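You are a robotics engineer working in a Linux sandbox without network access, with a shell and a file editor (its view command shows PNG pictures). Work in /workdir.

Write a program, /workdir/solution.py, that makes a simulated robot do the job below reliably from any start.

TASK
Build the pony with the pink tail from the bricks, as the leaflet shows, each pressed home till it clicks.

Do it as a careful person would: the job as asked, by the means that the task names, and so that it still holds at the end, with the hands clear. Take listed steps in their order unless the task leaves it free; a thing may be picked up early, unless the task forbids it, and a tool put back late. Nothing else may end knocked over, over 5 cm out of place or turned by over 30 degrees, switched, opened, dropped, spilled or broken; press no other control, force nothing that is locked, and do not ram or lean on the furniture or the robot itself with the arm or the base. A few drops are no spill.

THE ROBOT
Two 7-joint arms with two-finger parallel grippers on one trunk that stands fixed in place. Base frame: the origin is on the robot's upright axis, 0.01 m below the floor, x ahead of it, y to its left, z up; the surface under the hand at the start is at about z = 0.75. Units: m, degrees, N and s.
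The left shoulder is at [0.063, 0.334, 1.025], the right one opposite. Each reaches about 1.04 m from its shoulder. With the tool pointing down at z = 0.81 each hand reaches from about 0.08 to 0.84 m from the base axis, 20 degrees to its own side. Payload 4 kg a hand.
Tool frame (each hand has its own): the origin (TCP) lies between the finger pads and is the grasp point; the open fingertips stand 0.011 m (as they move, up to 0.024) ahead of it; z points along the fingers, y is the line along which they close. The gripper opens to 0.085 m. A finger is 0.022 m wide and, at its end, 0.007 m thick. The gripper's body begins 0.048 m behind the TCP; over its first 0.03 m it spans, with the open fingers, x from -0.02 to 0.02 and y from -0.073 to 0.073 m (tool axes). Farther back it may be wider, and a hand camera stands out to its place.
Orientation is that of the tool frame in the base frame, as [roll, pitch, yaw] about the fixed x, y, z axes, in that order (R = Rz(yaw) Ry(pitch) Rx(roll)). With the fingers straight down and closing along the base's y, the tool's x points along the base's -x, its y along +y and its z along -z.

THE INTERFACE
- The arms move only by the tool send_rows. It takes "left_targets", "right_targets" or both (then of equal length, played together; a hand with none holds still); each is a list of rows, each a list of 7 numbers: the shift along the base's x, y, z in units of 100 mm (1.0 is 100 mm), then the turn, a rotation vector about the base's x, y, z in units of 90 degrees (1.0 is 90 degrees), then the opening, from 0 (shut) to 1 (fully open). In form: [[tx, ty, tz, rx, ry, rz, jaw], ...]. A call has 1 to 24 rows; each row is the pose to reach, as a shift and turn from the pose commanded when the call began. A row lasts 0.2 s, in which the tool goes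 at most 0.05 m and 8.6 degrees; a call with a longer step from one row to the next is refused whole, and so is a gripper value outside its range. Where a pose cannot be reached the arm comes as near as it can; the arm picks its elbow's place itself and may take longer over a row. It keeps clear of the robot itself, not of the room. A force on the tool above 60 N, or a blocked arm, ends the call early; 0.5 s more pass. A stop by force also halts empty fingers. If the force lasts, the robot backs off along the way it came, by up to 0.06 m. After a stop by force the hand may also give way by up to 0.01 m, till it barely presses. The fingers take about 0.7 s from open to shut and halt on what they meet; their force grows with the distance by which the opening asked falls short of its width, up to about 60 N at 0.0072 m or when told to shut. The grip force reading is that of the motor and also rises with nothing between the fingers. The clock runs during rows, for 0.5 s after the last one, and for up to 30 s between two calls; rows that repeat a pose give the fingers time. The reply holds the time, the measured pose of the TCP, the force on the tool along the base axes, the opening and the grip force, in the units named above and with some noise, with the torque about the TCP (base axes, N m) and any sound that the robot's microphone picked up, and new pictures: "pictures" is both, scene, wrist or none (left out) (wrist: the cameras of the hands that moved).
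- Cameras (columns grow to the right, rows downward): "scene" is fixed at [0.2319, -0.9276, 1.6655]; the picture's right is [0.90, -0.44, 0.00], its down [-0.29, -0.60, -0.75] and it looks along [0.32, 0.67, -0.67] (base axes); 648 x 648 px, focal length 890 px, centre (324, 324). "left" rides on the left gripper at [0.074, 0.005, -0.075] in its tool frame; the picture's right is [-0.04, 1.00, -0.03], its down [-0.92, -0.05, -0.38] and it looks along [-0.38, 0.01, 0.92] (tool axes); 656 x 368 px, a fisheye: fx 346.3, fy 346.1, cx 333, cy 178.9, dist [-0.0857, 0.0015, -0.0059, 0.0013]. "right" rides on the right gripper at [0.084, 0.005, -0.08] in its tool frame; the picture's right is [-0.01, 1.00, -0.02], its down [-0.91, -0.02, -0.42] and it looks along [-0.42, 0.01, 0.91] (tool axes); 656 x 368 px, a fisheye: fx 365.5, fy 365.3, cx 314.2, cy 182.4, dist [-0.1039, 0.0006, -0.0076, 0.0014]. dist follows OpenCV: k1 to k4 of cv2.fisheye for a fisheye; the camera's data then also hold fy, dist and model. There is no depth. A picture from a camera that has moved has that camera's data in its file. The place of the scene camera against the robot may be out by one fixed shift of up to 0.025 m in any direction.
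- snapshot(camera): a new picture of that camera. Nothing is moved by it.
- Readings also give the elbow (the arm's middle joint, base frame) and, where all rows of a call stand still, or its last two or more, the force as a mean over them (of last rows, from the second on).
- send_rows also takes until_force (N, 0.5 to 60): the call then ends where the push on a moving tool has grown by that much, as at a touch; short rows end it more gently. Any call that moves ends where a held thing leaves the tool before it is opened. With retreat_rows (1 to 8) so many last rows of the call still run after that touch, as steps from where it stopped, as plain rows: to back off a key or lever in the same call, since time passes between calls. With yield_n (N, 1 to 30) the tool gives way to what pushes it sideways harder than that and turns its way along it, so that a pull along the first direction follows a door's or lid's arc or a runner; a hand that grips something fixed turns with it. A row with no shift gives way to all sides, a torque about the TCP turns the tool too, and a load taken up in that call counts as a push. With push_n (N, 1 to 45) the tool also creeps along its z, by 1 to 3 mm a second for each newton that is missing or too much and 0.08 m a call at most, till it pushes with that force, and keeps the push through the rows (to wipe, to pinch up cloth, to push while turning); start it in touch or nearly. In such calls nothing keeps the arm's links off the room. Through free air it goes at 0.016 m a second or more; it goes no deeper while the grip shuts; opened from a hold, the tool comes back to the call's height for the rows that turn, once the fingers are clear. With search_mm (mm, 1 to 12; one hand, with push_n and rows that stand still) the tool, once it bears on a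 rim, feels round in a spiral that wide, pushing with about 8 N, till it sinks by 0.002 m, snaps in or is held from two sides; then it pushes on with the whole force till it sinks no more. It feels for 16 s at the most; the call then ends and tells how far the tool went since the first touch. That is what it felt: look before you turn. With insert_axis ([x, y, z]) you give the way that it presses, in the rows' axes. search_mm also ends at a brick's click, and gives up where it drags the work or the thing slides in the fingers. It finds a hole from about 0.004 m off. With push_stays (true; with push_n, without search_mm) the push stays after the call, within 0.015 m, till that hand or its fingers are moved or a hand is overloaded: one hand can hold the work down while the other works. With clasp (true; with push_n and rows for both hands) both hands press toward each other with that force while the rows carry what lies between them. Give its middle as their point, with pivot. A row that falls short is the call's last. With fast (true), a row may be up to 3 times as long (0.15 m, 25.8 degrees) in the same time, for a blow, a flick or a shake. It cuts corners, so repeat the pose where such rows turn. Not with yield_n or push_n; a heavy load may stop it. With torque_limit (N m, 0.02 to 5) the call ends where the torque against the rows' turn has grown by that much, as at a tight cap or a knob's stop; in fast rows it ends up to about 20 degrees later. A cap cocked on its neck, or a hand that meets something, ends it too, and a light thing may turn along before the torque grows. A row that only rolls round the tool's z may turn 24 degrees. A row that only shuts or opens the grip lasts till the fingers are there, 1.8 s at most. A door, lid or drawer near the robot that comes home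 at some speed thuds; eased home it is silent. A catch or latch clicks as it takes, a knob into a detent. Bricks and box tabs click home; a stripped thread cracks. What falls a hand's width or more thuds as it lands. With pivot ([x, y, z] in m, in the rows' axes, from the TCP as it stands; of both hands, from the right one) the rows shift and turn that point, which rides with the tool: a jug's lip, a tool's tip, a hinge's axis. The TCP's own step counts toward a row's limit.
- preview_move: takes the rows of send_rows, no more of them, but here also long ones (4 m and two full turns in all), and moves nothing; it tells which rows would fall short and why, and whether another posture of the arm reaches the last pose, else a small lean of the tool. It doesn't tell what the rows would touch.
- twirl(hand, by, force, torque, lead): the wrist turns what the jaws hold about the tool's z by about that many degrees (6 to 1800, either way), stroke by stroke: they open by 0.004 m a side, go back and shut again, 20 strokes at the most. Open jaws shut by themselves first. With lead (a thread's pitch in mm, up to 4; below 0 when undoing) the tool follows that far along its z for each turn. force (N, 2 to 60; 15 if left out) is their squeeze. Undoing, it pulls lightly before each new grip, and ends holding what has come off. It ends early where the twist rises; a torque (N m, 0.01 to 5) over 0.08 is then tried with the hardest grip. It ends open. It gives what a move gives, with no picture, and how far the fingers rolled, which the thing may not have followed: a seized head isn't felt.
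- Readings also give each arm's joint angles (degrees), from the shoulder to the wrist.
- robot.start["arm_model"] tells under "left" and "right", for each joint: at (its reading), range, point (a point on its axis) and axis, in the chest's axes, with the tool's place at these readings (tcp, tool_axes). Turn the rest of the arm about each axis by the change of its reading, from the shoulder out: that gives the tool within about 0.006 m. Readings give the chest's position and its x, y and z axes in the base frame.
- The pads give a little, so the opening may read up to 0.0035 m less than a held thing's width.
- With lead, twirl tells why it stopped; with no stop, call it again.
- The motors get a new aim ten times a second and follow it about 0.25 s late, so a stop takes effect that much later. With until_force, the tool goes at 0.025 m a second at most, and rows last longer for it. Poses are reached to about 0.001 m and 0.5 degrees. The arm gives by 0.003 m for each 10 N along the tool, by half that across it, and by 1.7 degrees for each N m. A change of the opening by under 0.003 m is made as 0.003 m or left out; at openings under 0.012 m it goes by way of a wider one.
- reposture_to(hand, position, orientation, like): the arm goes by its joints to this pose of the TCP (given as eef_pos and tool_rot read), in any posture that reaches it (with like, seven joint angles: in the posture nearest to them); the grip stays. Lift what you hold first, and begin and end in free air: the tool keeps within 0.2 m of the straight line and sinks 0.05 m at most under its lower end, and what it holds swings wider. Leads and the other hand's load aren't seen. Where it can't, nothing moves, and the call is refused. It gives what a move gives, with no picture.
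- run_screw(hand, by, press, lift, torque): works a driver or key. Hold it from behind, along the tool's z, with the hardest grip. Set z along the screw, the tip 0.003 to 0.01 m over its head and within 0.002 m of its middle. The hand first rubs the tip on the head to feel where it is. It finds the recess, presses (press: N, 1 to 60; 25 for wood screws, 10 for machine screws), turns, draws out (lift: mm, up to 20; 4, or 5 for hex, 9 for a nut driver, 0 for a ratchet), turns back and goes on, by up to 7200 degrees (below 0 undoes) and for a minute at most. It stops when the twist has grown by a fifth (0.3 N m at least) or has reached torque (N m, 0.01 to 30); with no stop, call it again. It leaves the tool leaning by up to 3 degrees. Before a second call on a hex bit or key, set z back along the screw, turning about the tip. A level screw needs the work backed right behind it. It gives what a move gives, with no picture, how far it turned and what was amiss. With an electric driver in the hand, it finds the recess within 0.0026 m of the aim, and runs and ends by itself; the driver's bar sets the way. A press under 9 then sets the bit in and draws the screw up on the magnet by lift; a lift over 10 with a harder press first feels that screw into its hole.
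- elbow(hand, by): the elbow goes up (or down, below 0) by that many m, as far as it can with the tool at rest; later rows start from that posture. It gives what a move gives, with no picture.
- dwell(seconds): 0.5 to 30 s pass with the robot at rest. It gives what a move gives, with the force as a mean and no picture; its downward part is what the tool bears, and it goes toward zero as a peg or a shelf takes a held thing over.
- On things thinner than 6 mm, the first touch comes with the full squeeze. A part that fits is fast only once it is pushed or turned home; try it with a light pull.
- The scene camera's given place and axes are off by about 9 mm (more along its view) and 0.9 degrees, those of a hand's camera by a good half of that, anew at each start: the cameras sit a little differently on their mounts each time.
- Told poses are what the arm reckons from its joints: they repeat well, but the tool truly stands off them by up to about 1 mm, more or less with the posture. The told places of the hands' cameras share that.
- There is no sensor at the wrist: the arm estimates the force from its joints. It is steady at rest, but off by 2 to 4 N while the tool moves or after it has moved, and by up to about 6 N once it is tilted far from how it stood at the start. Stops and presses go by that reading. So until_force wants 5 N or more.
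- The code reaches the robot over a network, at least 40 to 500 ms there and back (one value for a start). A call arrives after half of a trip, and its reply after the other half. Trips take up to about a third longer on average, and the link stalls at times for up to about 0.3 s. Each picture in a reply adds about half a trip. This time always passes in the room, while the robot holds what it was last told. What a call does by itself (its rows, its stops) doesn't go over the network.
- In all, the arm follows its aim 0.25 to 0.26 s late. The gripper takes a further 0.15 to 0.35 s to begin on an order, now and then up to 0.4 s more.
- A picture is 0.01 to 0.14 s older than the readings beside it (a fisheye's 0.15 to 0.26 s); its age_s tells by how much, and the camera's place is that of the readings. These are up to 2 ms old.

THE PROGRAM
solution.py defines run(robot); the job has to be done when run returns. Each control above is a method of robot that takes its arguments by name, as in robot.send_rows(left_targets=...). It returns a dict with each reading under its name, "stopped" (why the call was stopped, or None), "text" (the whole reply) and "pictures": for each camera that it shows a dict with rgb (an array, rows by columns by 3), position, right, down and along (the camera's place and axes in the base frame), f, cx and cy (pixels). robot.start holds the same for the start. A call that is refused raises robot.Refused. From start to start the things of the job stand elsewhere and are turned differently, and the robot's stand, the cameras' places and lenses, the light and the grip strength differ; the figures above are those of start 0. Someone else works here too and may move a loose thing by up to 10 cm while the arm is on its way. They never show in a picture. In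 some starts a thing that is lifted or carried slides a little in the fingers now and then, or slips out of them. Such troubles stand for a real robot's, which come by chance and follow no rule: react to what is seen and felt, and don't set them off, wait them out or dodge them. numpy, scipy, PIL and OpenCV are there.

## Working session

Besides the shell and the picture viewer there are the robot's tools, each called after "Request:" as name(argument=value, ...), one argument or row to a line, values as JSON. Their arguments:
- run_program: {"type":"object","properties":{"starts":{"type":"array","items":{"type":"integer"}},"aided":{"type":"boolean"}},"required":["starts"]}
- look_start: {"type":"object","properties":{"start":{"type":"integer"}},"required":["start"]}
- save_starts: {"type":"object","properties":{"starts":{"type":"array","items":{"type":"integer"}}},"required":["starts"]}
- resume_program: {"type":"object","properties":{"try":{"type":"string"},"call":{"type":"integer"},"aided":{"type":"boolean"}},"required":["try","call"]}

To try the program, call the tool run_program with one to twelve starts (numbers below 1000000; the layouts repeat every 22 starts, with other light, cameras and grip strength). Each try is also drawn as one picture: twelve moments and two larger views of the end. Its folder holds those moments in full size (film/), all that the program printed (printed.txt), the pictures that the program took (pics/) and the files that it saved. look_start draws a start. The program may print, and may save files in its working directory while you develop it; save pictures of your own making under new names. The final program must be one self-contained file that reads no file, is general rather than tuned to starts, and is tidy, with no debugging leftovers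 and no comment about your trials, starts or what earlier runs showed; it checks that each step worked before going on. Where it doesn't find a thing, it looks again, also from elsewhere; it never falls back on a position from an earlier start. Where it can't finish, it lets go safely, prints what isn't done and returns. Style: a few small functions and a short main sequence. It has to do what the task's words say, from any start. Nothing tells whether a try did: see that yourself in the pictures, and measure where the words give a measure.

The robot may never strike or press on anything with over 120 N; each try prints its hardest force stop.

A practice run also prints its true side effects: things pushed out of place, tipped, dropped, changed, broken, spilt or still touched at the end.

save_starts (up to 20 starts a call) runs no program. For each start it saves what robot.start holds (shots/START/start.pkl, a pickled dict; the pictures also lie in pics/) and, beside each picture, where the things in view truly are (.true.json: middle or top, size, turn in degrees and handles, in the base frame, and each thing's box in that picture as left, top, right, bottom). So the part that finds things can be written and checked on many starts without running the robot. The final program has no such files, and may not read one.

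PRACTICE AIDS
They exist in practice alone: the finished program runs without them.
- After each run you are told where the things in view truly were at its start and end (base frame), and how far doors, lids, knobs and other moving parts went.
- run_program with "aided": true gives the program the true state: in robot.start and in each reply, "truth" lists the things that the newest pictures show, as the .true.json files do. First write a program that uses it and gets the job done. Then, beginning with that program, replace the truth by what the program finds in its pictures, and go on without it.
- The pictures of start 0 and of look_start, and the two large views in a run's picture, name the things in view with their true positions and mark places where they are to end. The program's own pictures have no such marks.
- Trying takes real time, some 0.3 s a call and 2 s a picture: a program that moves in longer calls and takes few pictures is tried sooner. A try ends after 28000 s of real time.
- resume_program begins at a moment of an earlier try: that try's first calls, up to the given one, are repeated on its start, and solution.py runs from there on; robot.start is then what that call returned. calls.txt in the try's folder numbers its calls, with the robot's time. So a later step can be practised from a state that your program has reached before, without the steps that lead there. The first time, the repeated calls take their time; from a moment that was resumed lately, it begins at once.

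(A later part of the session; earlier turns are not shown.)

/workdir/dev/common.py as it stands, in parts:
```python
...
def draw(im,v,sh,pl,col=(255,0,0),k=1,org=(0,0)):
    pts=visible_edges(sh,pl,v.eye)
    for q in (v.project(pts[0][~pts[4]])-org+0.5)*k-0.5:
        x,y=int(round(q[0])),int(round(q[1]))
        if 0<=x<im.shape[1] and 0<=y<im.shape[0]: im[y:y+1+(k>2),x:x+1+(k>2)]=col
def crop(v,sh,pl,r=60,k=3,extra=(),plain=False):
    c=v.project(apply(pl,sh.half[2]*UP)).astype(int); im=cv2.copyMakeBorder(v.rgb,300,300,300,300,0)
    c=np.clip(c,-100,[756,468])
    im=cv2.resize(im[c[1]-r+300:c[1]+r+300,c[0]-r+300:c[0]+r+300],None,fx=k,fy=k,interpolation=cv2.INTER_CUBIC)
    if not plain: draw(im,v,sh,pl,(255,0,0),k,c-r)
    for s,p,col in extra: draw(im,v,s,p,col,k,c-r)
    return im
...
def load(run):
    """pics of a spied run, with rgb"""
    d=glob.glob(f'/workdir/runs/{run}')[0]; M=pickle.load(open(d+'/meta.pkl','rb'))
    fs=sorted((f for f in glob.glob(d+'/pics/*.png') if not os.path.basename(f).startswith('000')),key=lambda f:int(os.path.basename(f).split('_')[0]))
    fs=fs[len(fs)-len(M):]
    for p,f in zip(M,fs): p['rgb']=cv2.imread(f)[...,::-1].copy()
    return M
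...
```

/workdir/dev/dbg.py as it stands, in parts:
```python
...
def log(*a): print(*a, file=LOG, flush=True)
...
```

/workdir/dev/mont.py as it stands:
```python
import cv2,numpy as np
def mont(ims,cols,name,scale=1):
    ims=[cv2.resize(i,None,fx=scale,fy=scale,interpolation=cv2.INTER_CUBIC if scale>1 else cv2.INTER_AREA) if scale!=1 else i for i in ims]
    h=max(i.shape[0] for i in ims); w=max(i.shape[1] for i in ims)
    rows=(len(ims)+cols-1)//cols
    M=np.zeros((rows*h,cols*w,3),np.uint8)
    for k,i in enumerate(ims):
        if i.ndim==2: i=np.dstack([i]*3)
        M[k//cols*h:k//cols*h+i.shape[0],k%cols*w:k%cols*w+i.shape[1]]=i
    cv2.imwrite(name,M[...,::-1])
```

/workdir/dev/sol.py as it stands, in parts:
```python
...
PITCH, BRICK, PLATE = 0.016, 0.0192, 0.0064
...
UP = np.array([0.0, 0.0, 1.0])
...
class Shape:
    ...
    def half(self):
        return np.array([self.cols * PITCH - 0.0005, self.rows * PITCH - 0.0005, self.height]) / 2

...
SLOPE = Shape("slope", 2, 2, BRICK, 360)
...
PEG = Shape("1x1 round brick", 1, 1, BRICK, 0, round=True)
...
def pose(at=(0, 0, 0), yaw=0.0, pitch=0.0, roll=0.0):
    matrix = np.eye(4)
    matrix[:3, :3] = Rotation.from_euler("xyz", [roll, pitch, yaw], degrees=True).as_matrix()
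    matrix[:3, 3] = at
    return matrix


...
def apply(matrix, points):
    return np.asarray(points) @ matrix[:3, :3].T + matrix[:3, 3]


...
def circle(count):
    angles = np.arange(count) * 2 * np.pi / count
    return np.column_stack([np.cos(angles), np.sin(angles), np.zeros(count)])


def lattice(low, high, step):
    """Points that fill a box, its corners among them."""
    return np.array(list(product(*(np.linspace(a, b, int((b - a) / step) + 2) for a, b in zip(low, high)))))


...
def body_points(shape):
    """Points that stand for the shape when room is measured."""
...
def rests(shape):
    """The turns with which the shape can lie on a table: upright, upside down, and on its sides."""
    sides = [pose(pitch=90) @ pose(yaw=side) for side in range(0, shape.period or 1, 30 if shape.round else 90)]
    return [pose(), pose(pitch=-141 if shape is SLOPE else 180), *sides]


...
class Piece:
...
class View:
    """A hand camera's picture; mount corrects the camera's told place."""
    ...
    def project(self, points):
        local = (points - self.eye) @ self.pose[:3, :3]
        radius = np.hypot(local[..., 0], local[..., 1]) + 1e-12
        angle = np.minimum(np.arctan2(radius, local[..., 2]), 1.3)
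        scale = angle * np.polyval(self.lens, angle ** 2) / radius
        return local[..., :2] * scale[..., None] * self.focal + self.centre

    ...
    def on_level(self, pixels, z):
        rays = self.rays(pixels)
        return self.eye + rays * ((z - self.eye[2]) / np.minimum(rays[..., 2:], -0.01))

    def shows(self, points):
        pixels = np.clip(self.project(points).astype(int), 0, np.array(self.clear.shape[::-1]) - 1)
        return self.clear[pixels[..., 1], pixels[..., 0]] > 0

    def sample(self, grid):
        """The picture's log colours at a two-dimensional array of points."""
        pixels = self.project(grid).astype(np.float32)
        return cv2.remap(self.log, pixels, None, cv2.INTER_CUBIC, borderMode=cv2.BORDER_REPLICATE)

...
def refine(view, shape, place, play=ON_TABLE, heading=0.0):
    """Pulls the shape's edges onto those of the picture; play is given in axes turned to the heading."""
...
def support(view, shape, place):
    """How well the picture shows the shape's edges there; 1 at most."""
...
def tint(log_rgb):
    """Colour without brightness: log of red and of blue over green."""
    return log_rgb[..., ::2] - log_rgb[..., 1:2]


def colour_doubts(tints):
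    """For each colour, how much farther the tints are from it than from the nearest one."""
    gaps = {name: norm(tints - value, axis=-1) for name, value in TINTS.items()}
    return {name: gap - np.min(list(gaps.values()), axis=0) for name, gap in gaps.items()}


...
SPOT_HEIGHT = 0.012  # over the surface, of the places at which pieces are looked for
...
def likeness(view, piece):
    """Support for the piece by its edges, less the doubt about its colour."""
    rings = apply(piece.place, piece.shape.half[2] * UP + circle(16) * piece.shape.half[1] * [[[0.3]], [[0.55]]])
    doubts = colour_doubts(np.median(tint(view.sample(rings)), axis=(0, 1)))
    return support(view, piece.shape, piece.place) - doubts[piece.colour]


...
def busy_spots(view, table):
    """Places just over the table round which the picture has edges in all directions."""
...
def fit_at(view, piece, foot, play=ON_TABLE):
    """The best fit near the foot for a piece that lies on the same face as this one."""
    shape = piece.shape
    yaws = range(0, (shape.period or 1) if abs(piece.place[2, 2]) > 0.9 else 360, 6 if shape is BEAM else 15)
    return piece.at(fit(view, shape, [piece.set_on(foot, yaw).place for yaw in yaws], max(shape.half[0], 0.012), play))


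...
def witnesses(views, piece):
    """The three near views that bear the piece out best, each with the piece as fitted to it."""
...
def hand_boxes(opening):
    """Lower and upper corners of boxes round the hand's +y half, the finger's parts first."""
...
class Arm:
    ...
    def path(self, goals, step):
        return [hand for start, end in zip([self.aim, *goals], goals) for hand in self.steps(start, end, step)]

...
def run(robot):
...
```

View /workdir/m.png

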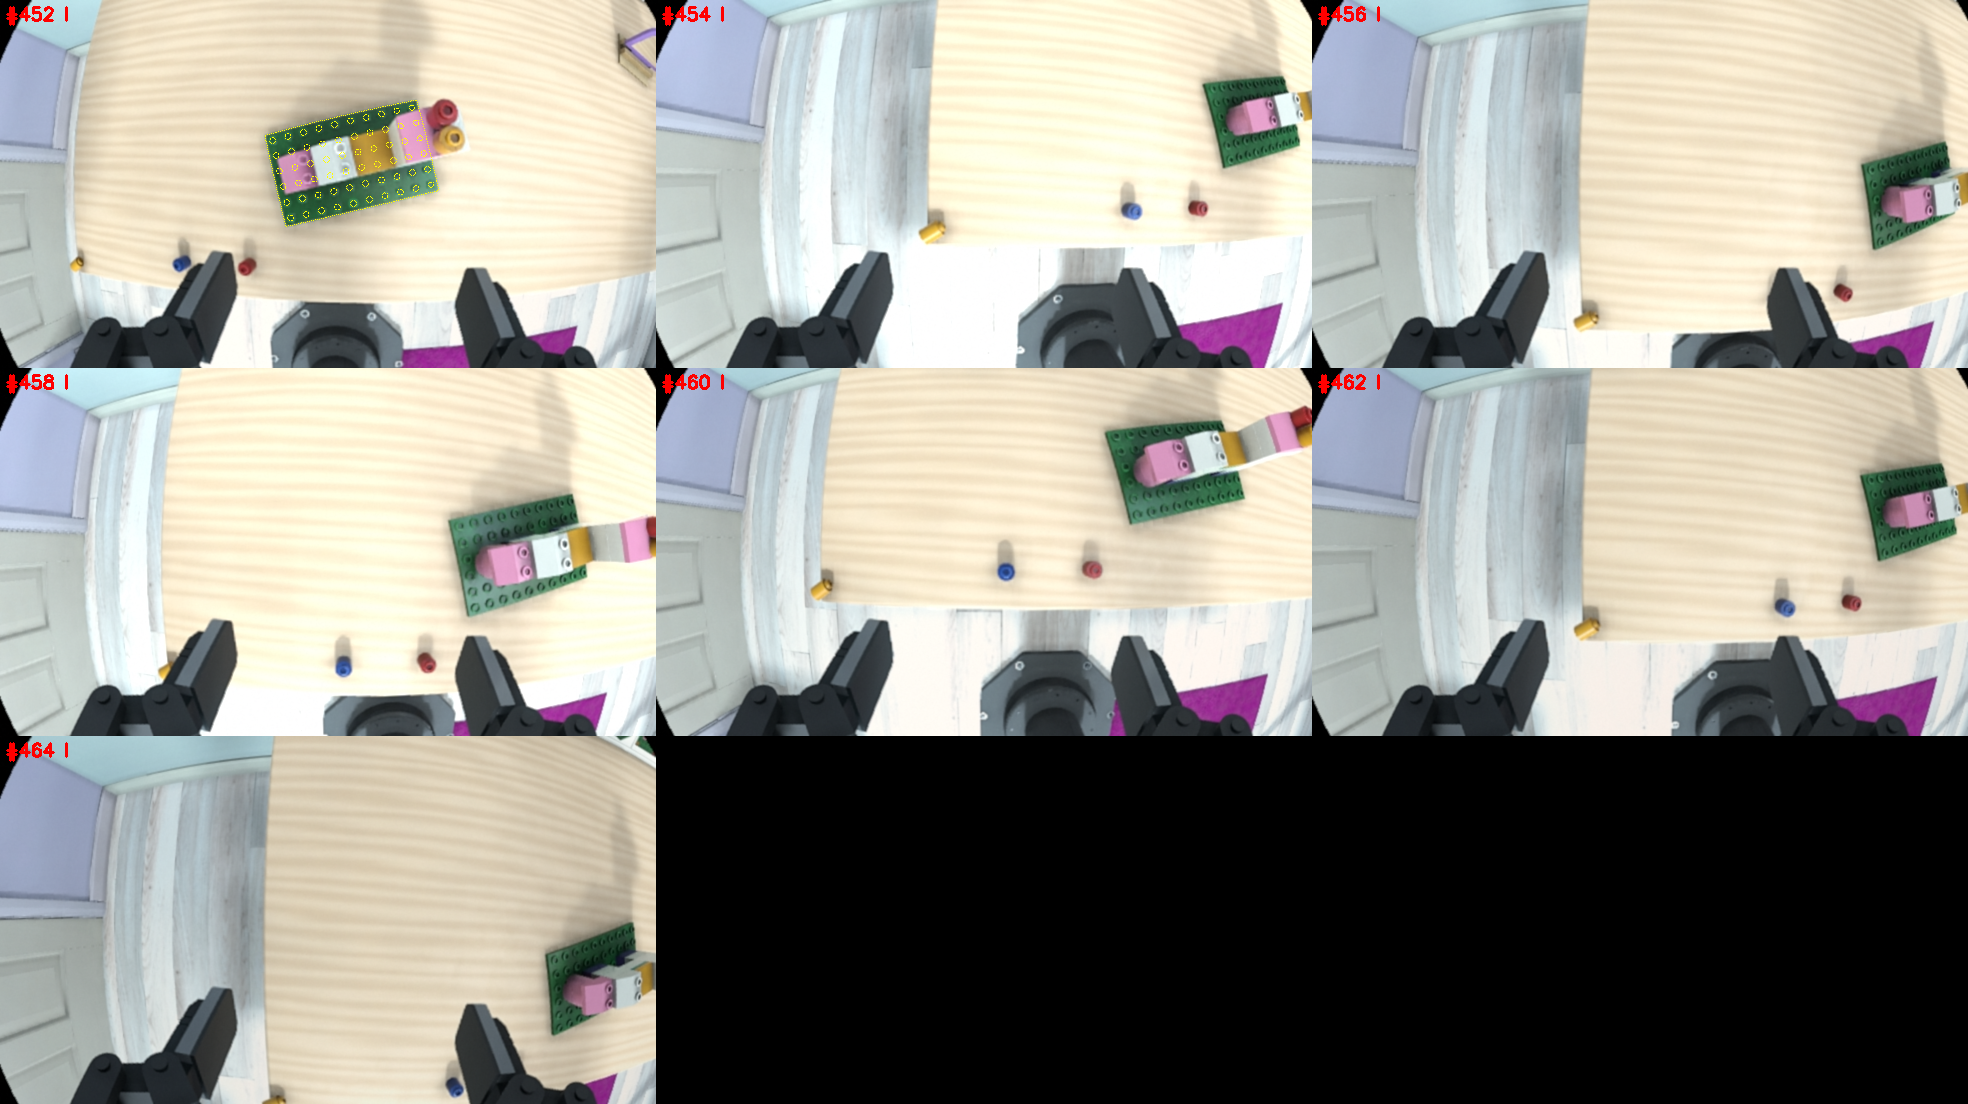

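```bash
cd /workdir/dev && cat > t_122.py <<'EOF'
from common import *
M=load('031_start122'); table=0.7455
views=[]
for p in M:
    if 453<=p['n']<=540:
        v=View(p,p['mount']); v.n=p['n']; views.append(v)
v=views[0]; at=v.on_level([932-656,232],table+0.008); print(at)
ims=[]
for v in views:
    for s in busy_spots(v,table):
        if norm((s-at)[:2])<0.03:
            t=tint(v.sample(s-0.004*UP+circle(8)[None]*0.005))
            print(v.n,(s-at).round(4),'shows',v.shows(s+circle(8)*0.025).all(),'doubt',np.median(colour_doubts(t)['yellow']).round(2),np.median(t,axis=(0,1)).round(2))
            for turn in rests(PEG):
                pc=fit_at(v,Piece('yellow',PEG,turn),s-SPOT_HEIGHT*UP)
                print('    ',pc.place[2,2].round(),'sup %.2f like %.2f'%(support(v,PEG,pc.place),likeness(v,pc)),[round(float(likeness(*q)),2) for q in witnesses(views,pc)])
            ims.append(crop(v,PEG,pc.place,25,8))
mont(ims,4,'/workdir/m.png')
EOF
python t_122.py
```

```text
[0.48180928 0.36597587 0.7535    ]
454 [ 0.0105 -0.006   0.004 ] shows True doubt 0.47 [ 0.09 -0.22]
     1.0 sup 0.28 like 0.28 [0.28, 0.24, 0.24]
     -1.0 sup 0.34 like 0.34 [0.32, 0.28, 0.26]
     0.0 sup 0.46 like -0.14 [-0.15, -0.15, -0.18]
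456 [ 0.0125 -0.0059  0.004 ] shows True doubt 0.61 [ 0.07 -0.15]
     1.0 sup 0.25 like 0.25 [0.25, 0.25, 0.22]
     -1.0 sup 0.24 like 0.24 [0.31, 0.3, 0.26]
     0.0 sup 0.59 like 0.59 [0.59, 0.57, 0.55]
458 [-0.0189 -0.021   0.004 ] shows True doubt 1.07 [-0.12  0.07]
     1.0 sup 0.16 like -0.91 [-0.81, -0.82, -0.9]
     -1.0 sup 0.17 like -0.89 [-0.85, -0.86, -0.87]
     0.0 sup 0.31 like -0.73 [-0.86, -0.91, -0.91]
458 [ 0.0201 -0.009   0.004 ] shows True doubt 0.67 [ 0.06 -0.12]
     1.0 sup 0.19 like -0.64 [-0.41, -0.45, -0.49]
     -1.0 sup 0.22 like -0.64 [-0.41, -0.47, -0.48]
     -0.0 sup 0.27 like -0.52 [-0.28, -0.42, -0.46]
460 [ 0.0083 -0.009   0.004 ] shows True doubt 0.31 [ 0.13 -0.29]
     1.0 sup 0.37 like 0.37 [0.28, 0.24, 0.24]
     -1.0 sup 0.36 like 0.36 [0.2, 0.14, 0.13]
     0.0 sup 0.66 like 0.66 [0.6, 0.57, 0.55]
462 [ 0.0109 -0.0064  0.004 ] shows True doubt 0.5 [ 0.09 -0.2 ]
     1.0 sup 0.24 like 0.24 [0.24, 0.23, 0.23]
     -1.0 sup 0.32 like 0.32 [0.3, 0.27, 0.25]
     -0.0 sup 0.60 like 0.60 [0.6, 0.49, 0.49]
464 [ 0.016  -0.0044  0.004 ] shows False doubt 0.66 [ 0.06 -0.13]
     1.0 sup 0.33 like -0.21 [-0.39, -0.42, -0.43]
     -1.0 sup 0.25 like -0.34 [-0.37, -0.38, -0.48]
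     0.0 sup 0.42 like 0.16 [0.2, 0.1, -0.07]
491 [0.009  0.0025 0.004 ] shows True doubt 0.4 [ 0.11 -0.25]
     1.0 sup 0.24 like 0.24 [0.28, 0.24, 0.21]
     -1.0 sup 0.29 like 0.29 [0.31, 0.28, 0.22]
     0.0 sup 0.54 like 0.54 [0.6, 0.57, 0.54]
493 [0.0138 0.001  0.004 ] shows True doubt 0.68 [ 0.05 -0.12]
     1.0 sup 0.31 like -0.36 [-0.38, -0.46, -0.53]
     -1.0 sup 0.31 like -0.34 [-0.35, -0.47, -0.48]
     0.0 sup 0.52 like -0.15 [-0.16, -0.24, -0.42]
499 [ 0.0214 -0.0051  0.004 ] shows True doubt 1.05 [-0.11  0.05]
     1.0 sup 0.24 like -0.84 [-0.65, -0.66, -0.67]
     -1.0 sup 0.17 like -0.90 [-0.65, -0.66, -0.67]
     0.0 sup 0.31 like -0.76 [-0.61, -0.66, -0.69]
501 [ 0.0081 -0.0095  0.004 ] shows True doubt 0.32 [ 0.14 -0.29]
     1.0 sup 0.27 like 0.27 [0.18, 0.17, 0.17]
     -1.0 sup 0.26 like 0.26 [0.15, 0.12, 0.1]
     0.0 sup 0.68 like 0.68 [0.6, 0.57, 0.55]
519 [0.0082 0.0031 0.004 ] shows True doubt 1.06 [-0.15  0.07]
     1.0 sup 0.25 like -0.82 [-0.57, -0.6, -0.64]
     -1.0 sup 0.23 like -0.84 [-0.5, -0.5, -0.51]
     0.0 sup 0.31 like -0.76 [0.25, 0.21, 0.18]
```

View /workdir/m.png

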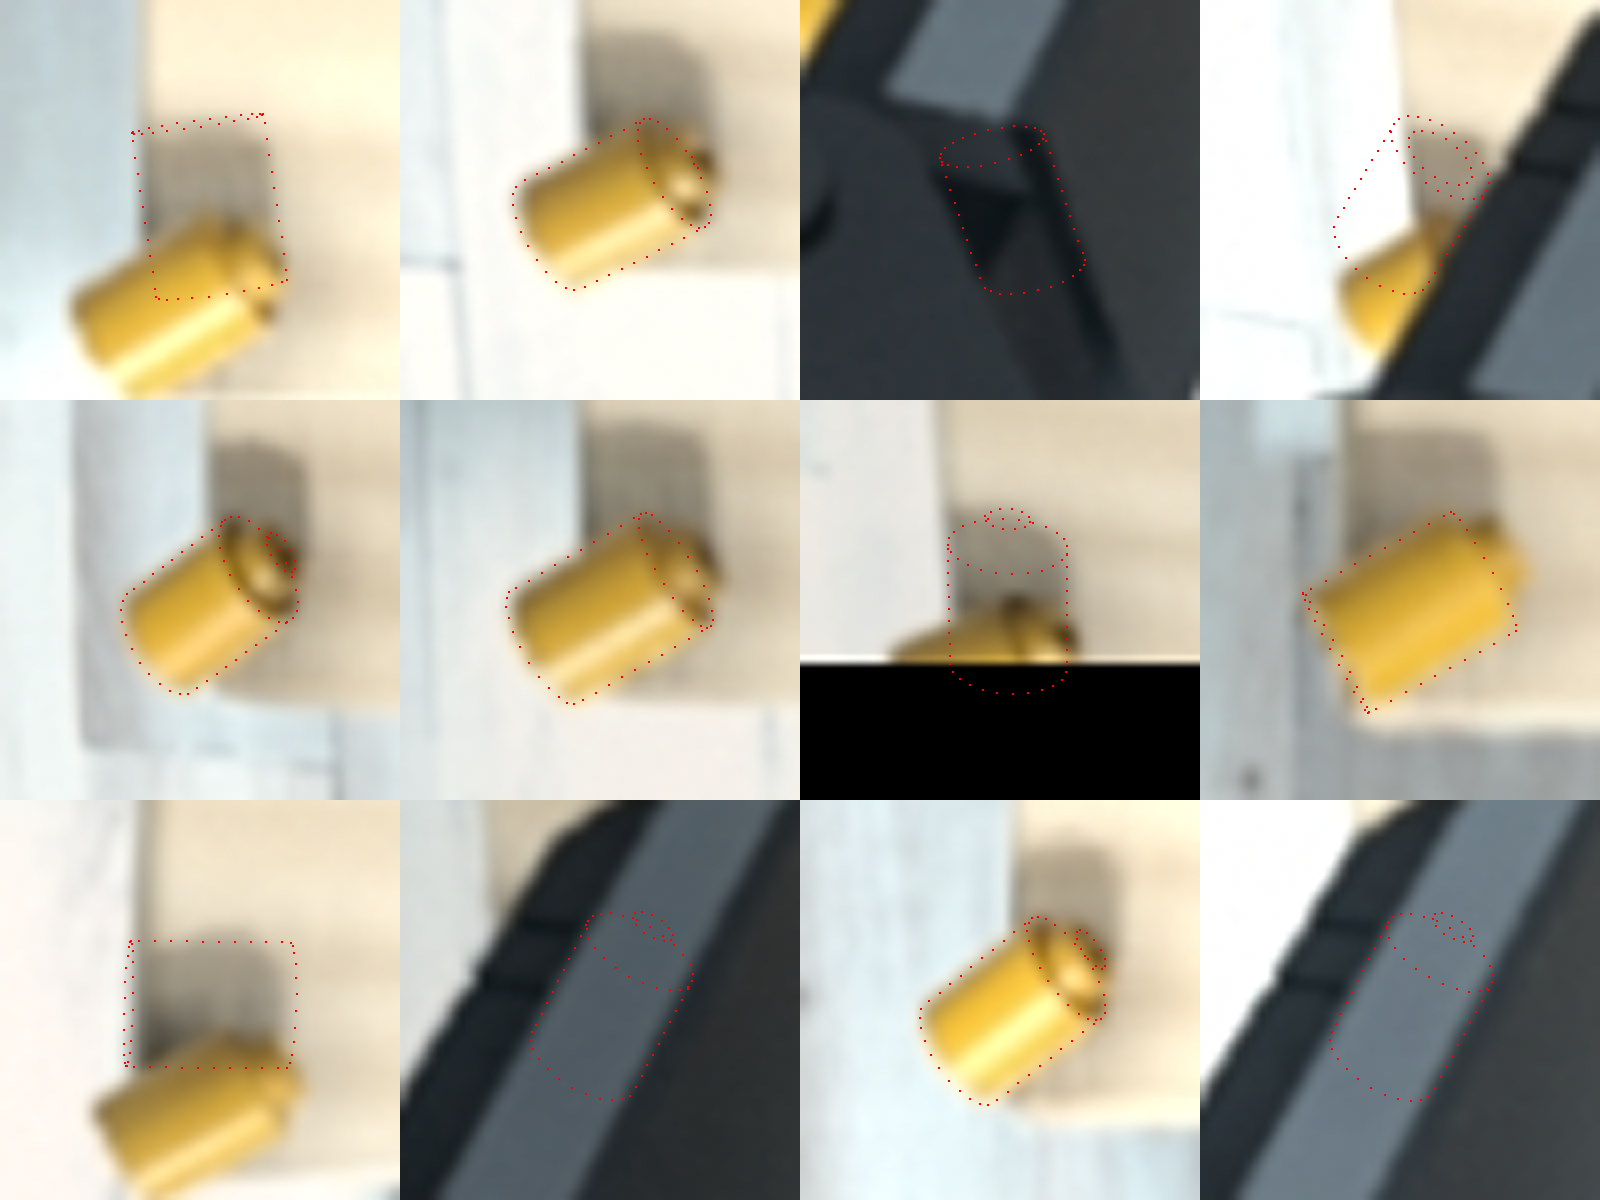

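```bash
cd /workdir && grep -n HEARD runs/031_start129/log.txt | sed 's/ j\[.*ez....//' | cut -c1-150 | tail -12; python dev/endcheck.py '031_*' 0 6 && cp m.png m1.png && python dev/endcheck.py '031_*' 6 11
```

```text
522:   #377 t823.2 send r {} p[722.1, -62.1, 862.9] F[-0.8, -0.4, 5.7] w0.0315 HEARD click 
568:   #409 t878.7 send l {} p[725.8, -24.2, 844.7] F[1.5, 0.1, 6.8] w0.0315 HEARD click 
596:   #428 t915.6 send r {} p[725.7, -70.4, 880.3] F[0.5, -0.8, 3.8] w0.0477 HEARD click 
637:   #459 t984.5 send r {} p[728.3, -69.9, 901.6] F[-0.3, 0.3, 9.0] w0.0315 HEARD click 
871:   #599 t1161.4 send r {} p[743.7, -69.0, 925.5] F[-1.4, -1.7, 12.8] w0.0156 HEARD pop, pop 
1913:   #1253 t2051.2 send r {} p[797.8, -55.3, 925.5] F[-3.3, 0.2, 10.0] w0.0156 HEARD click, click 
1953:   #1278 t2093.5 send r {} p[789.1, -56.2, 933.5] F[-0.4, 0.2, -0.7] w0.0156 HEARD thud 
1954:   #1279 t2094.5 send r {'pictures': 'wrist'} p[789.4, -56.2, 933.7] F[-0.4, 0.2, -0.7] w0.0156 HEARD thud 
1962:   #1283 t2101.3 send r {} p[795.6, -47.3, 922.3] F[0.8, 0.6, 2.5] w0.0156 HEARD click 
2027:   #1327 t2276.8 send r {} p[766.5, -103.3, 782.5] F[-0.7, 2.7, 2.6] w0.0156 HEARD click 
2054:   #1345 t2312.0 send l {} p[674.0, -39.9, 787.0] F[1.5, -0.2, 4.0] w0.0156 HEARD click 
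2079:   #1361 t2342.3 send l {} p[665.0, 43.6, 788.0] F[0.5, -0.3, 3.2] w0.0156 HEARD click 
```

View /workdir/m.png

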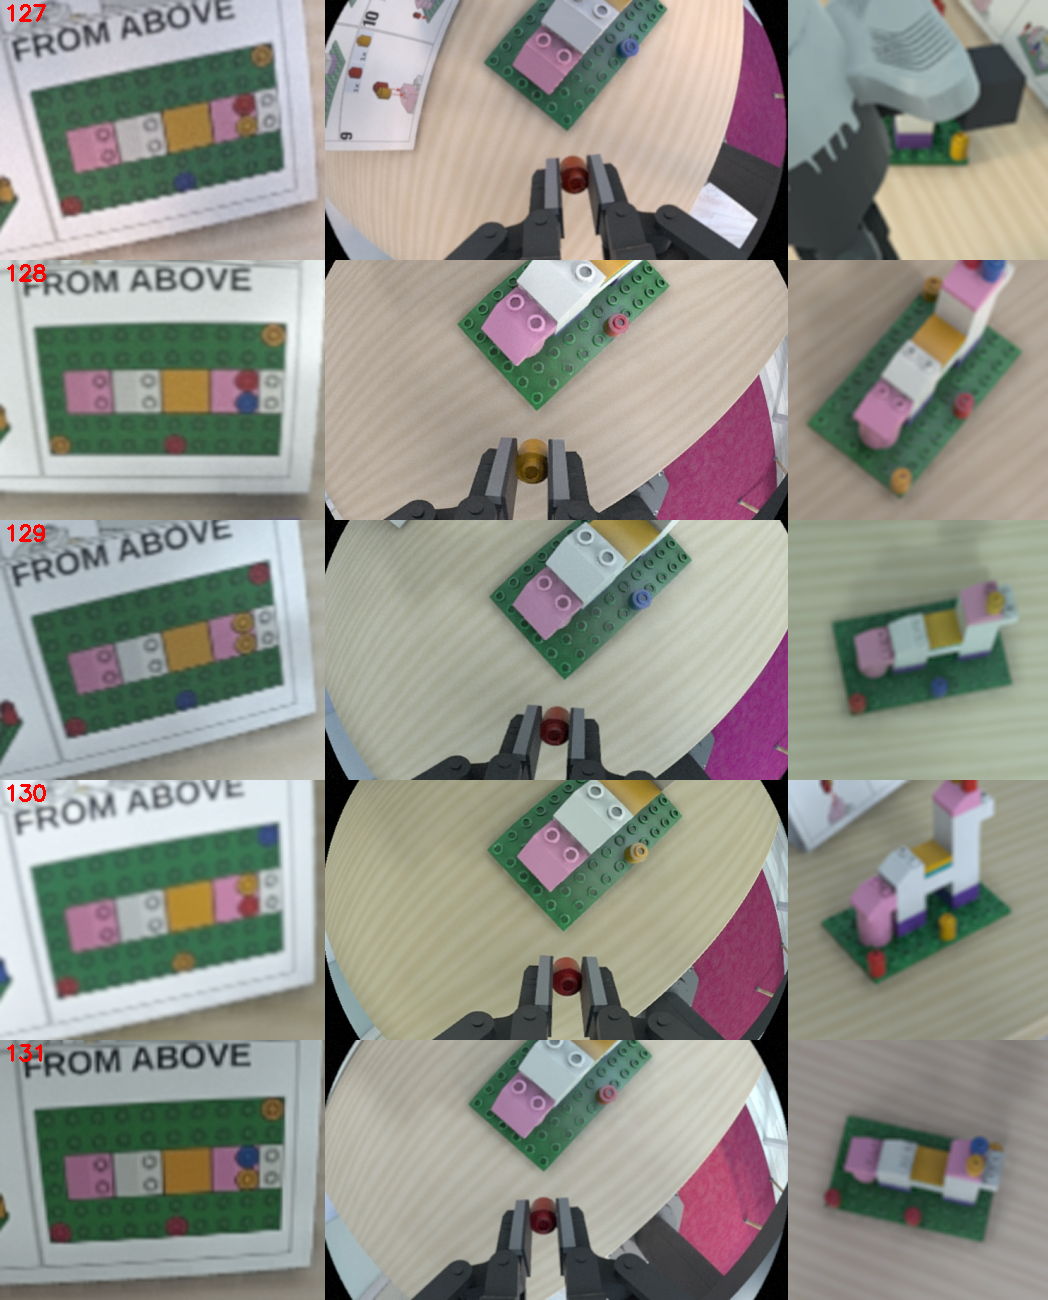

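View /workdir/runs/031_start129/film.png

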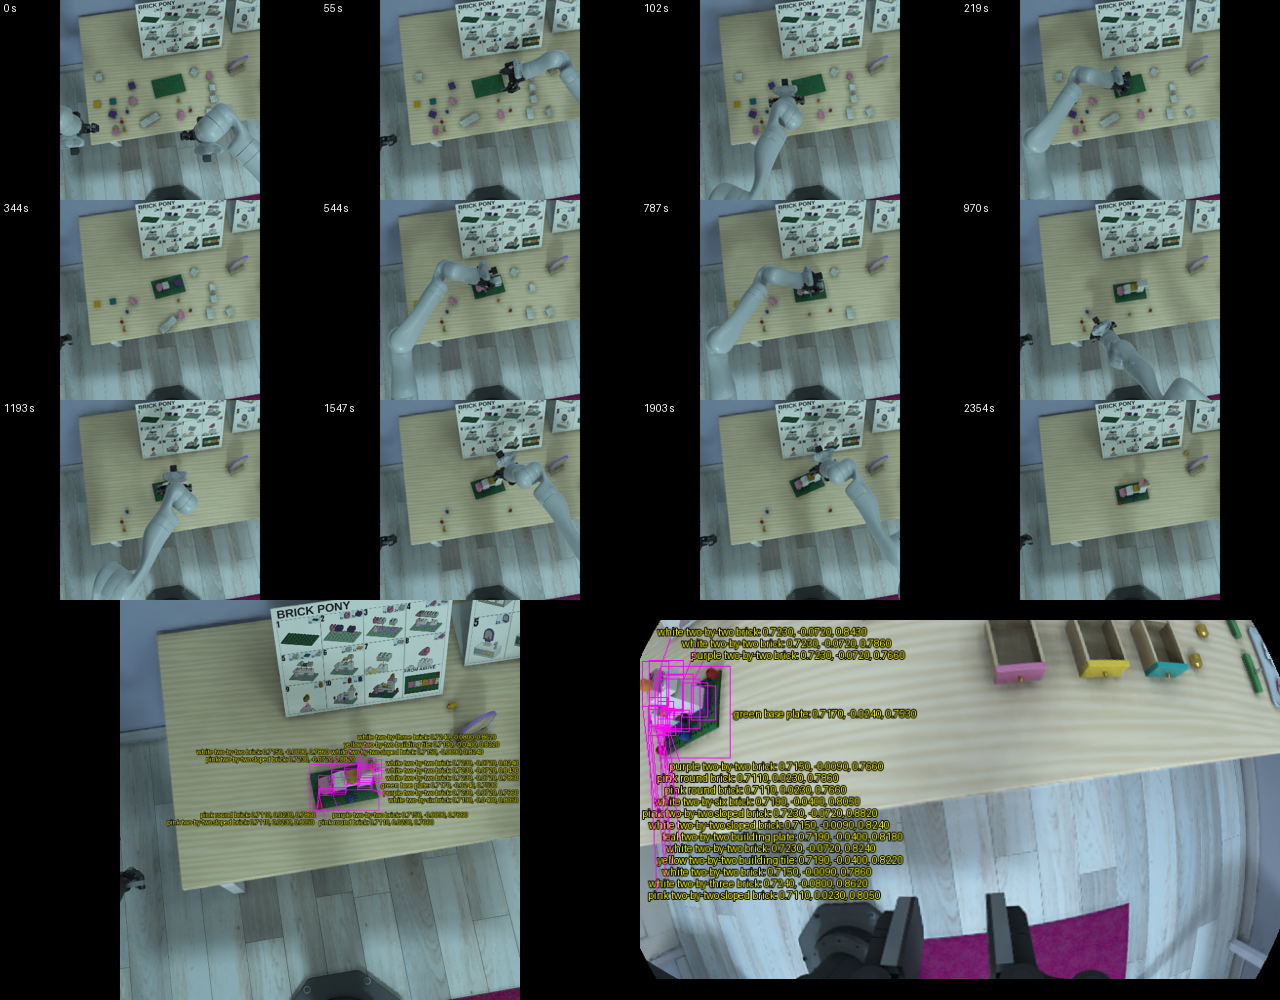

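```bash
cd /workdir/dev && cat > t_ear.py <<'EOF'
from common import *
M=load(sys.argv[1]); ns=[int(a) for a in sys.argv[2:]]
MANE=pose([3*PITCH,0,19*PLATE])
ims=[]
for p in M:
    if p['n'] in ns:
        v=View(p,p['mount']); f={n:pl for n,pl,_ in p['fits']}
        mane=f['base plate']@MANE; held=f[PEG.name]
        mid=pose((mane[:3,3]+held[:3,3])/2)
        a=crop(v,PEG,mid,75,5,plain=True); b=a.copy()
        c=v.project(apply(mid,PEG.half[2]*UP)).astype(int)
        draw(b,v,SLOPE,mane,(0,255,255),5,c-75); draw(b,v,PEG,held,(255,0,0),5,c-75)
        ims+= [(255*(b/255)**0.7).astype(np.uint8)]
mont(ims,2,'/workdir/m.png')
EOF
python t_ear.py 031_start129 470 473 498 596
```

```text
(no output)
```

View /workdir/m.png

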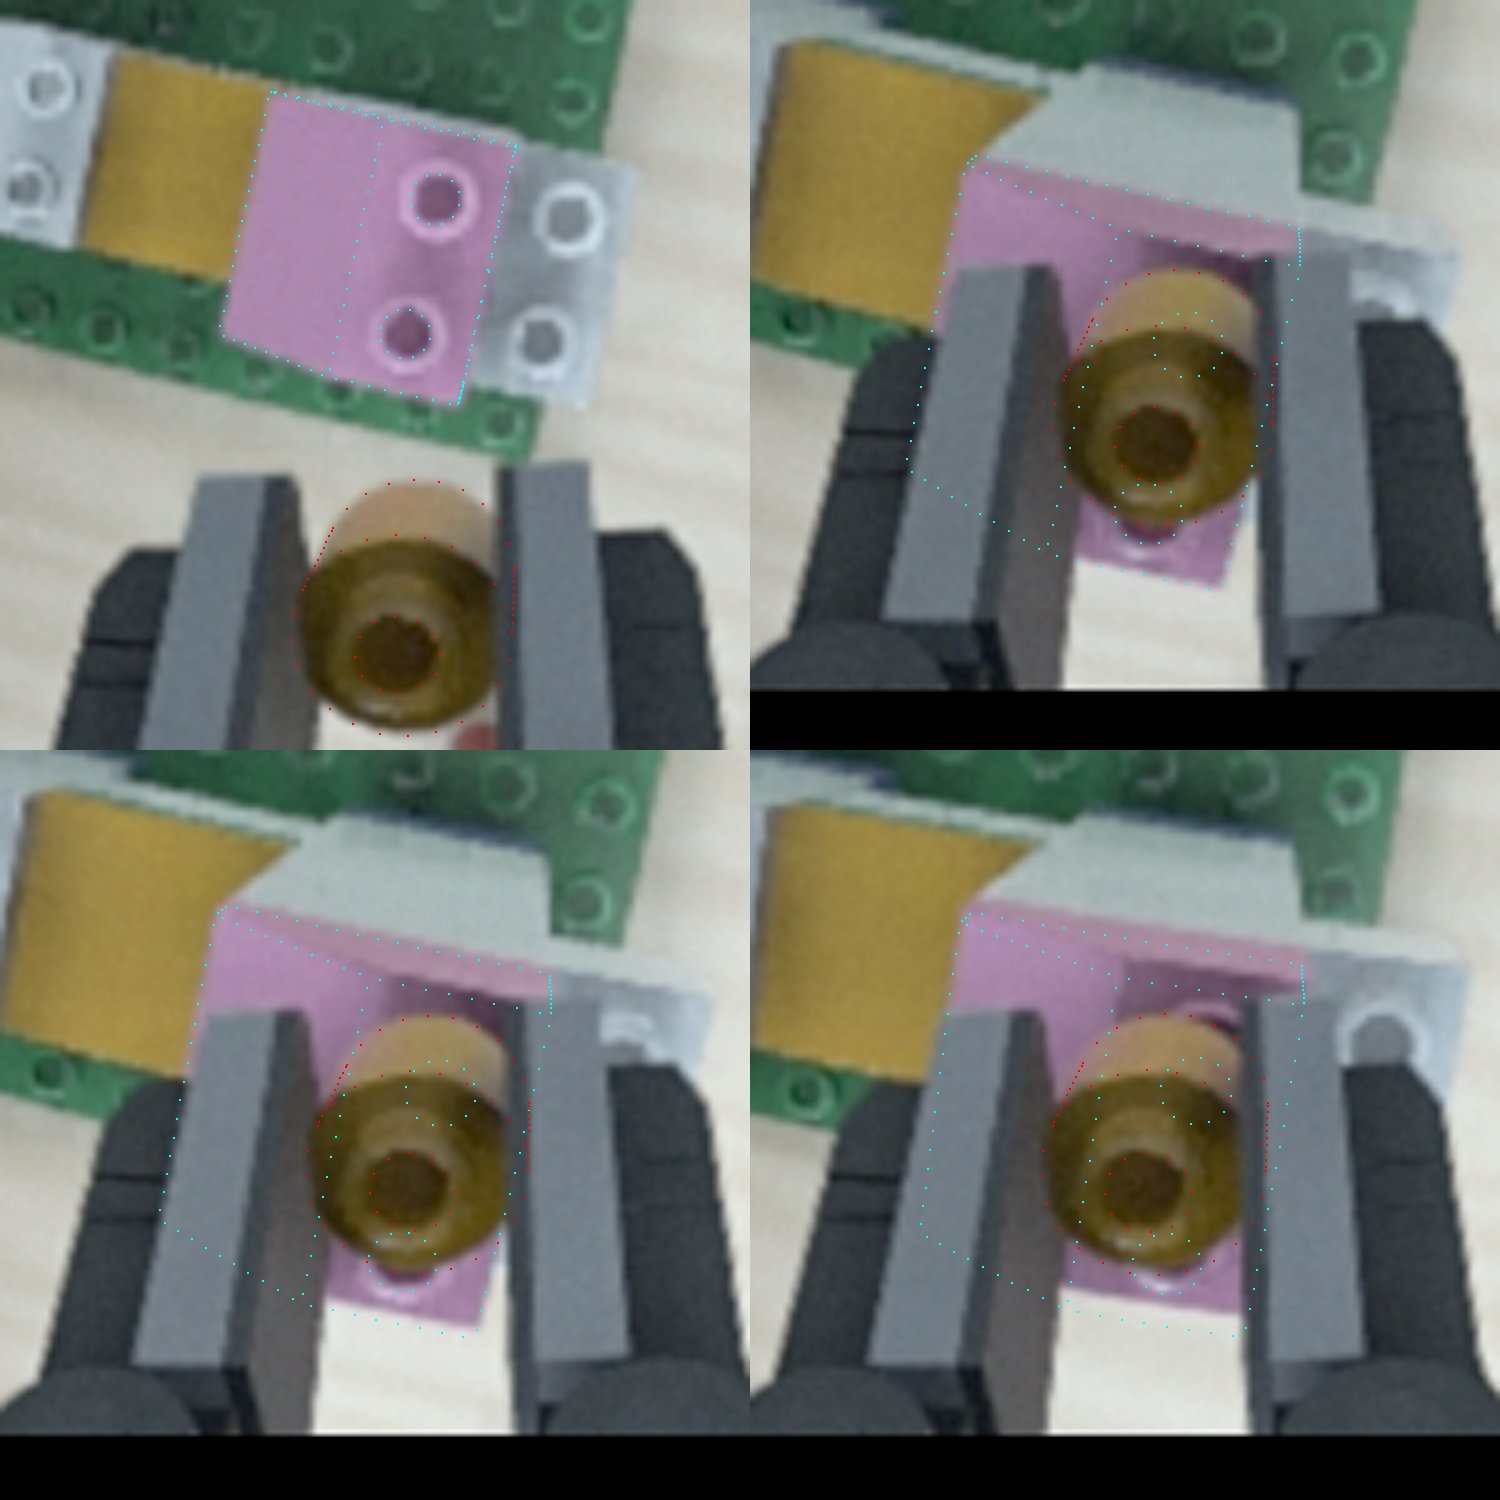

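```bash
cd /workdir/dev && cat > t_ear2.py <<'EOF'
from common import *
import re
from multiprocessing import Pool
MANE=pose([3*PITCH,0,19*PLATE])
def bodies(p,held):
    parts=[lattice(*box,1)*[1,s,1] for box in hand_boxes(p['width'])[:3] for s in (1,-1)]
    return [apply(p['tcp'],q) for q in parts]+[apply(held,body_points(PEG))]
def one(run):
    M={p['n']:p for p in load(run)}; out=''; on=False; n=0
    for l in open(f'/workdir/runs/{run}/log.txt'):
        if l.startswith('PLAN'):
            st=int(l.split()[1]); on=st in (15,16) and 'final' in l
            if on: out+=f"\n{run[4:]} {st} {' '.join(l.split('->')[1].split()[:3])}:"; k=0
        elif l.startswith('   #'):
            n=int(l.split()[0][1:])
            if on and 'HEARD' in l: out+='<'+l.split('HEARD')[1].strip()[:12]+'>'
        elif l.startswith('TROUBLE'): on=False
        elif on and l.startswith('  seat'):
            p=M[n]; f={a:pl for a,pl,_ in p['fits']}; held=f[PEG.name]; mane=f['base plate']@MANE
            hid=bodies(p,held)+([apply(mane@pose([0.008,0.008,BRICK]),body_points(PEG))] if st==16 else [])
            v=View(p,p['mount'],hid); r=refine(v,SLOPE,mane,(0.003,0.003,0.0002,1e-5,1e-5,0.003))
            k+=1
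            if k<=4 or k%4==0: out+=" (%.1f %.1f|%.2f)"%(*((r-mane)[:2,3]*1000),support(v,SLOPE,r))
            else: out+='.'
    return out
runs=[os.path.basename(r) for g in sys.argv[1:] for r in sorted(glob.glob('/workdir/runs/'+g))]
with Pool(6) as P: print(''.join(P.map(one,runs)))
EOF
OMP_NUM_THREADS=1 python t_ear2.py '029_*' '031_*'
```

```text
start42 15 right az35 tilt26: (-0.2 -0.2|0.76) (-0.2 -0.1|0.65)<click>
start42 16 right az21 tilt26: (0.2 -0.1|0.66) (0.4 -0.0|0.69)<click>
start43 15 right az29 tilt26: (0.4 -0.6|0.74) (0.2 -0.6|0.66)<click>
start43 16 right az13 tilt18: (0.7 -0.4|0.62) (0.6 -0.3|0.65)<click>
start47 15 right az19 tilt18: (-0.0 -0.5|0.64) (0.1 -0.1|0.56)<click>
start47 16 right az4 tilt18: (0.2 -0.2|0.53) (0.1 -0.2|0.68)<click>
start49 15 right az8 tilt18: (0.0 0.1|0.67) (-0.0 0.1|0.65)<click>
start49 16 left az-7 tilt26: (0.4 -0.4|0.58) (0.3 -0.2|0.65)<click>
start50 15 right az26 tilt18: (0.5 0.2|0.75) (0.4 0.0|0.67)<click>
start50 16 right az27 tilt34: (0.4 -0.4|0.76) (0.2 -0.2|0.75) (0.7 -0.1|0.83) (0.4 -0.2|0.82)<click>
start51 15 left az-8 tilt26: (0.3 -0.3|0.75) (0.2 -0.3|0.74)<click>
start51 16 right az-8 tilt18: (0.4 -0.4|0.67) (0.3 -0.1|0.74)<click>
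start53 15 right az10 tilt26: (0.5 -0.2|0.74) (0.6 -0.5|0.65)<click>
start53 16 right az-5 tilt18: (0.9 -0.5|0.67) (1.0 -0.4|0.76)<click>
start55 15 right az50 tilt26: (0.4 0.2|0.81) (0.1 0.1|0.67)<click>
start55 16 right az35 tilt26: (0.1 -0.3|0.68) (0.1 -0.3|0.76) (0.9 0.0|0.70) (-0.1 -0.5|0.77)<click>
start56 15 right az40 tilt26: (0.3 -0.2|0.78) (0.3 -0.3|0.63)<click>
start56 16 right az25 tilt18: (0.3 -0.0|0.64) (0.3 0.0|0.73)<click>
start58 15 right az21 tilt18: (0.4 -0.2|0.67) (0.3 -0.1|0.65)<click>
start58 16 right az6 tilt18: (0.2 -0.2|0.62) (0.3 -0.2|0.67)<click>
start66 15 right az-3 tilt18: (-0.1 -0.5|0.67) (0.0 -0.4|0.64) (0.1 -0.4|0.60) (0.1 -0.5|0.63)... (0.8 -0.8|0.62).<click>
start66 16 right az-17 tilt18: (0.7 -0.7|0.56) (0.7 -0.7|0.70) (0.7 -0.9|0.69)<click>
start68 15 right az15 tilt18: (0.3 -0.5|0.69) (0.2 -0.4|0.69)<click>
start68 16 right az0 tilt18: (0.4 -0.3|0.66) (0.4 -0.4|0.71) (0.9 -0.3|0.72)<click>
start113 15 right az18 tilt18: (0.5 -0.5|0.62) (0.5 -0.3|0.62) (1.1 -0.2|0.65) (1.2 -0.4|0.64)<click>
start113 16 right az3 tilt18: (0.9 -0.6|0.64) (0.9 -0.6|0.69) (1.0 -0.5|0.65) (1.1 -0.6|0.63)...<click>
start122 15 right az42 tilt26: (0.2 0.1|0.76) (0.1 0.0|0.65)<click>
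start122 16 right az27 tilt18: (0.2 -0.1|0.68) (0.1 -0.1|0.71)<click>
start123 15 right az-0 tilt26: (-0.3 -0.3|0.73) (-0.1 -0.3|0.63) (-0.2 -0.2|0.65)<click>
start123 16 left az-15 tilt18: (0.1 -0.0|0.60) (0.1 0.1|0.68)<click>
start124 15 right az21 tilt18: (0.7 -0.0|0.65) (0.8 0.1|0.56)<click>
start124 16 right az6 tilt18: (0.7 -0.2|0.63) (0.7 -0.1|0.63)<click>
start125 15 left az-42 tilt26: (-0.3 -0.5|0.83) (0.0 -0.5|0.70)<click>
start125 16 right az-43 tilt26: (-0.0 -0.8|0.60) (1.5 -1.8|0.72)<click>
start126 15 right az-4 tilt18:<thud STOP st>
start126 15 right az-4 tilt18: (-0.7 -1.0|0.64) (-0.6 -0.7|0.62) (-0.5 -0.7|0.61) (-0.6 -0.8|0.61)... (-0.5 -0.7|0.55)... (-0.5 -0.8|0.56)... (-0.4 -0.6|0.59)<click>
start126 16 right az-18 tilt18: (-0.4 -0.9|0.63) (-0.3 -0.6|0.66)<click>
start127 15 right az-2 tilt18: (0.5 -0.6|0.64) (0.4 -0.6|0.71) (0.5 -0.5|0.74) (0.5 -0.6|0.71)<click>
start127 16 right az-17 tilt18: (0.4 -0.8|0.68) (0.5 -0.7|0.75) (0.4 -0.7|0.73) (0.5 -0.6|0.72)<click>
start128 15 right az29 tilt18: (0.3 0.0|0.67) (0.3 0.1|0.70)<click>
start128 16 right az15 tilt42: (-0.2 0.4|0.64) (-0.1 -0.3|0.64)<click>
start129 15 right az19 tilt26: (0.5 -0.4|0.68) (0.0 -0.4|0.61) (0.8 -0.3|0.61) (0.8 -0.1|0.64)... (0.9 -0.1|0.65)... (1.3 -0.3|0.64)... (1.7 -0.2|0.68)...<pop, pop>
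start129 15 right az23 tilt26: (-0.1 -0.5|0.24) (-0.7 -0.4|0.13) (-0.4 -1.8|0.18) (-0.5 -0.8|0.23)... (-0.6 -1.4|0.25)... (-0.2 -1.2|0.23)... (-0.1 -0.9|0.27)...
start129 15 right az26 tilt26: (-0.2 -0.3|0.24) (-0.2 -0.2|0.24) (-0.1 -0.3|0.21) (-0.3 -0.3|0.21)... (0.2 -1.7|0.21)... (0.2 -0.4|0.23)... (0.5 -0.8|0.23)...
start129 15 right az30 tilt26: (-0.3 -0.6|0.20) (-0.1 -0.3|0.19) (0.2 -0.3|0.21) (0.7 -0.2|0.22)... (-0.4 -0.6|0.24)... (0.2 -0.8|0.26)... (0.5 -0.4|0.25)...
start129 15 right az19 tilt26: (0.8 -0.3|0.29) (1.0 0.0|0.20) (0.4 -1.0|0.21) (-0.5 -0.0|0.20)... (-0.0 -0.4|0.23)... (-0.2 -0.6|0.22)... (-0.4 -0.2|0.26)...<click, click>
start129 16 right az23 tilt26: (2.2 0.3|0.59) (2.1 0.2|0.75) (1.9 0.2|0.58)<thud><thud> (0.8 -0.1|0.79)<click>
start130 15 right az36 tilt26: (0.0 -0.2|0.76) (0.1 -0.1|0.61)<click>
start130 16 right az21 tilt26: (0.2 -0.3|0.67) (0.3 0.0|0.73) (0.0 -0.1|0.72) (-0.3 -0.3|0.75)<click>
start131 15 left az-11 tilt26: (-0.1 -0.6|0.69) (0.2 -1.1|0.53)<click>
start131 16 right az3 tilt18: (0.7 -0.2|0.70) (0.5 -0.2|0.77)<click>
```

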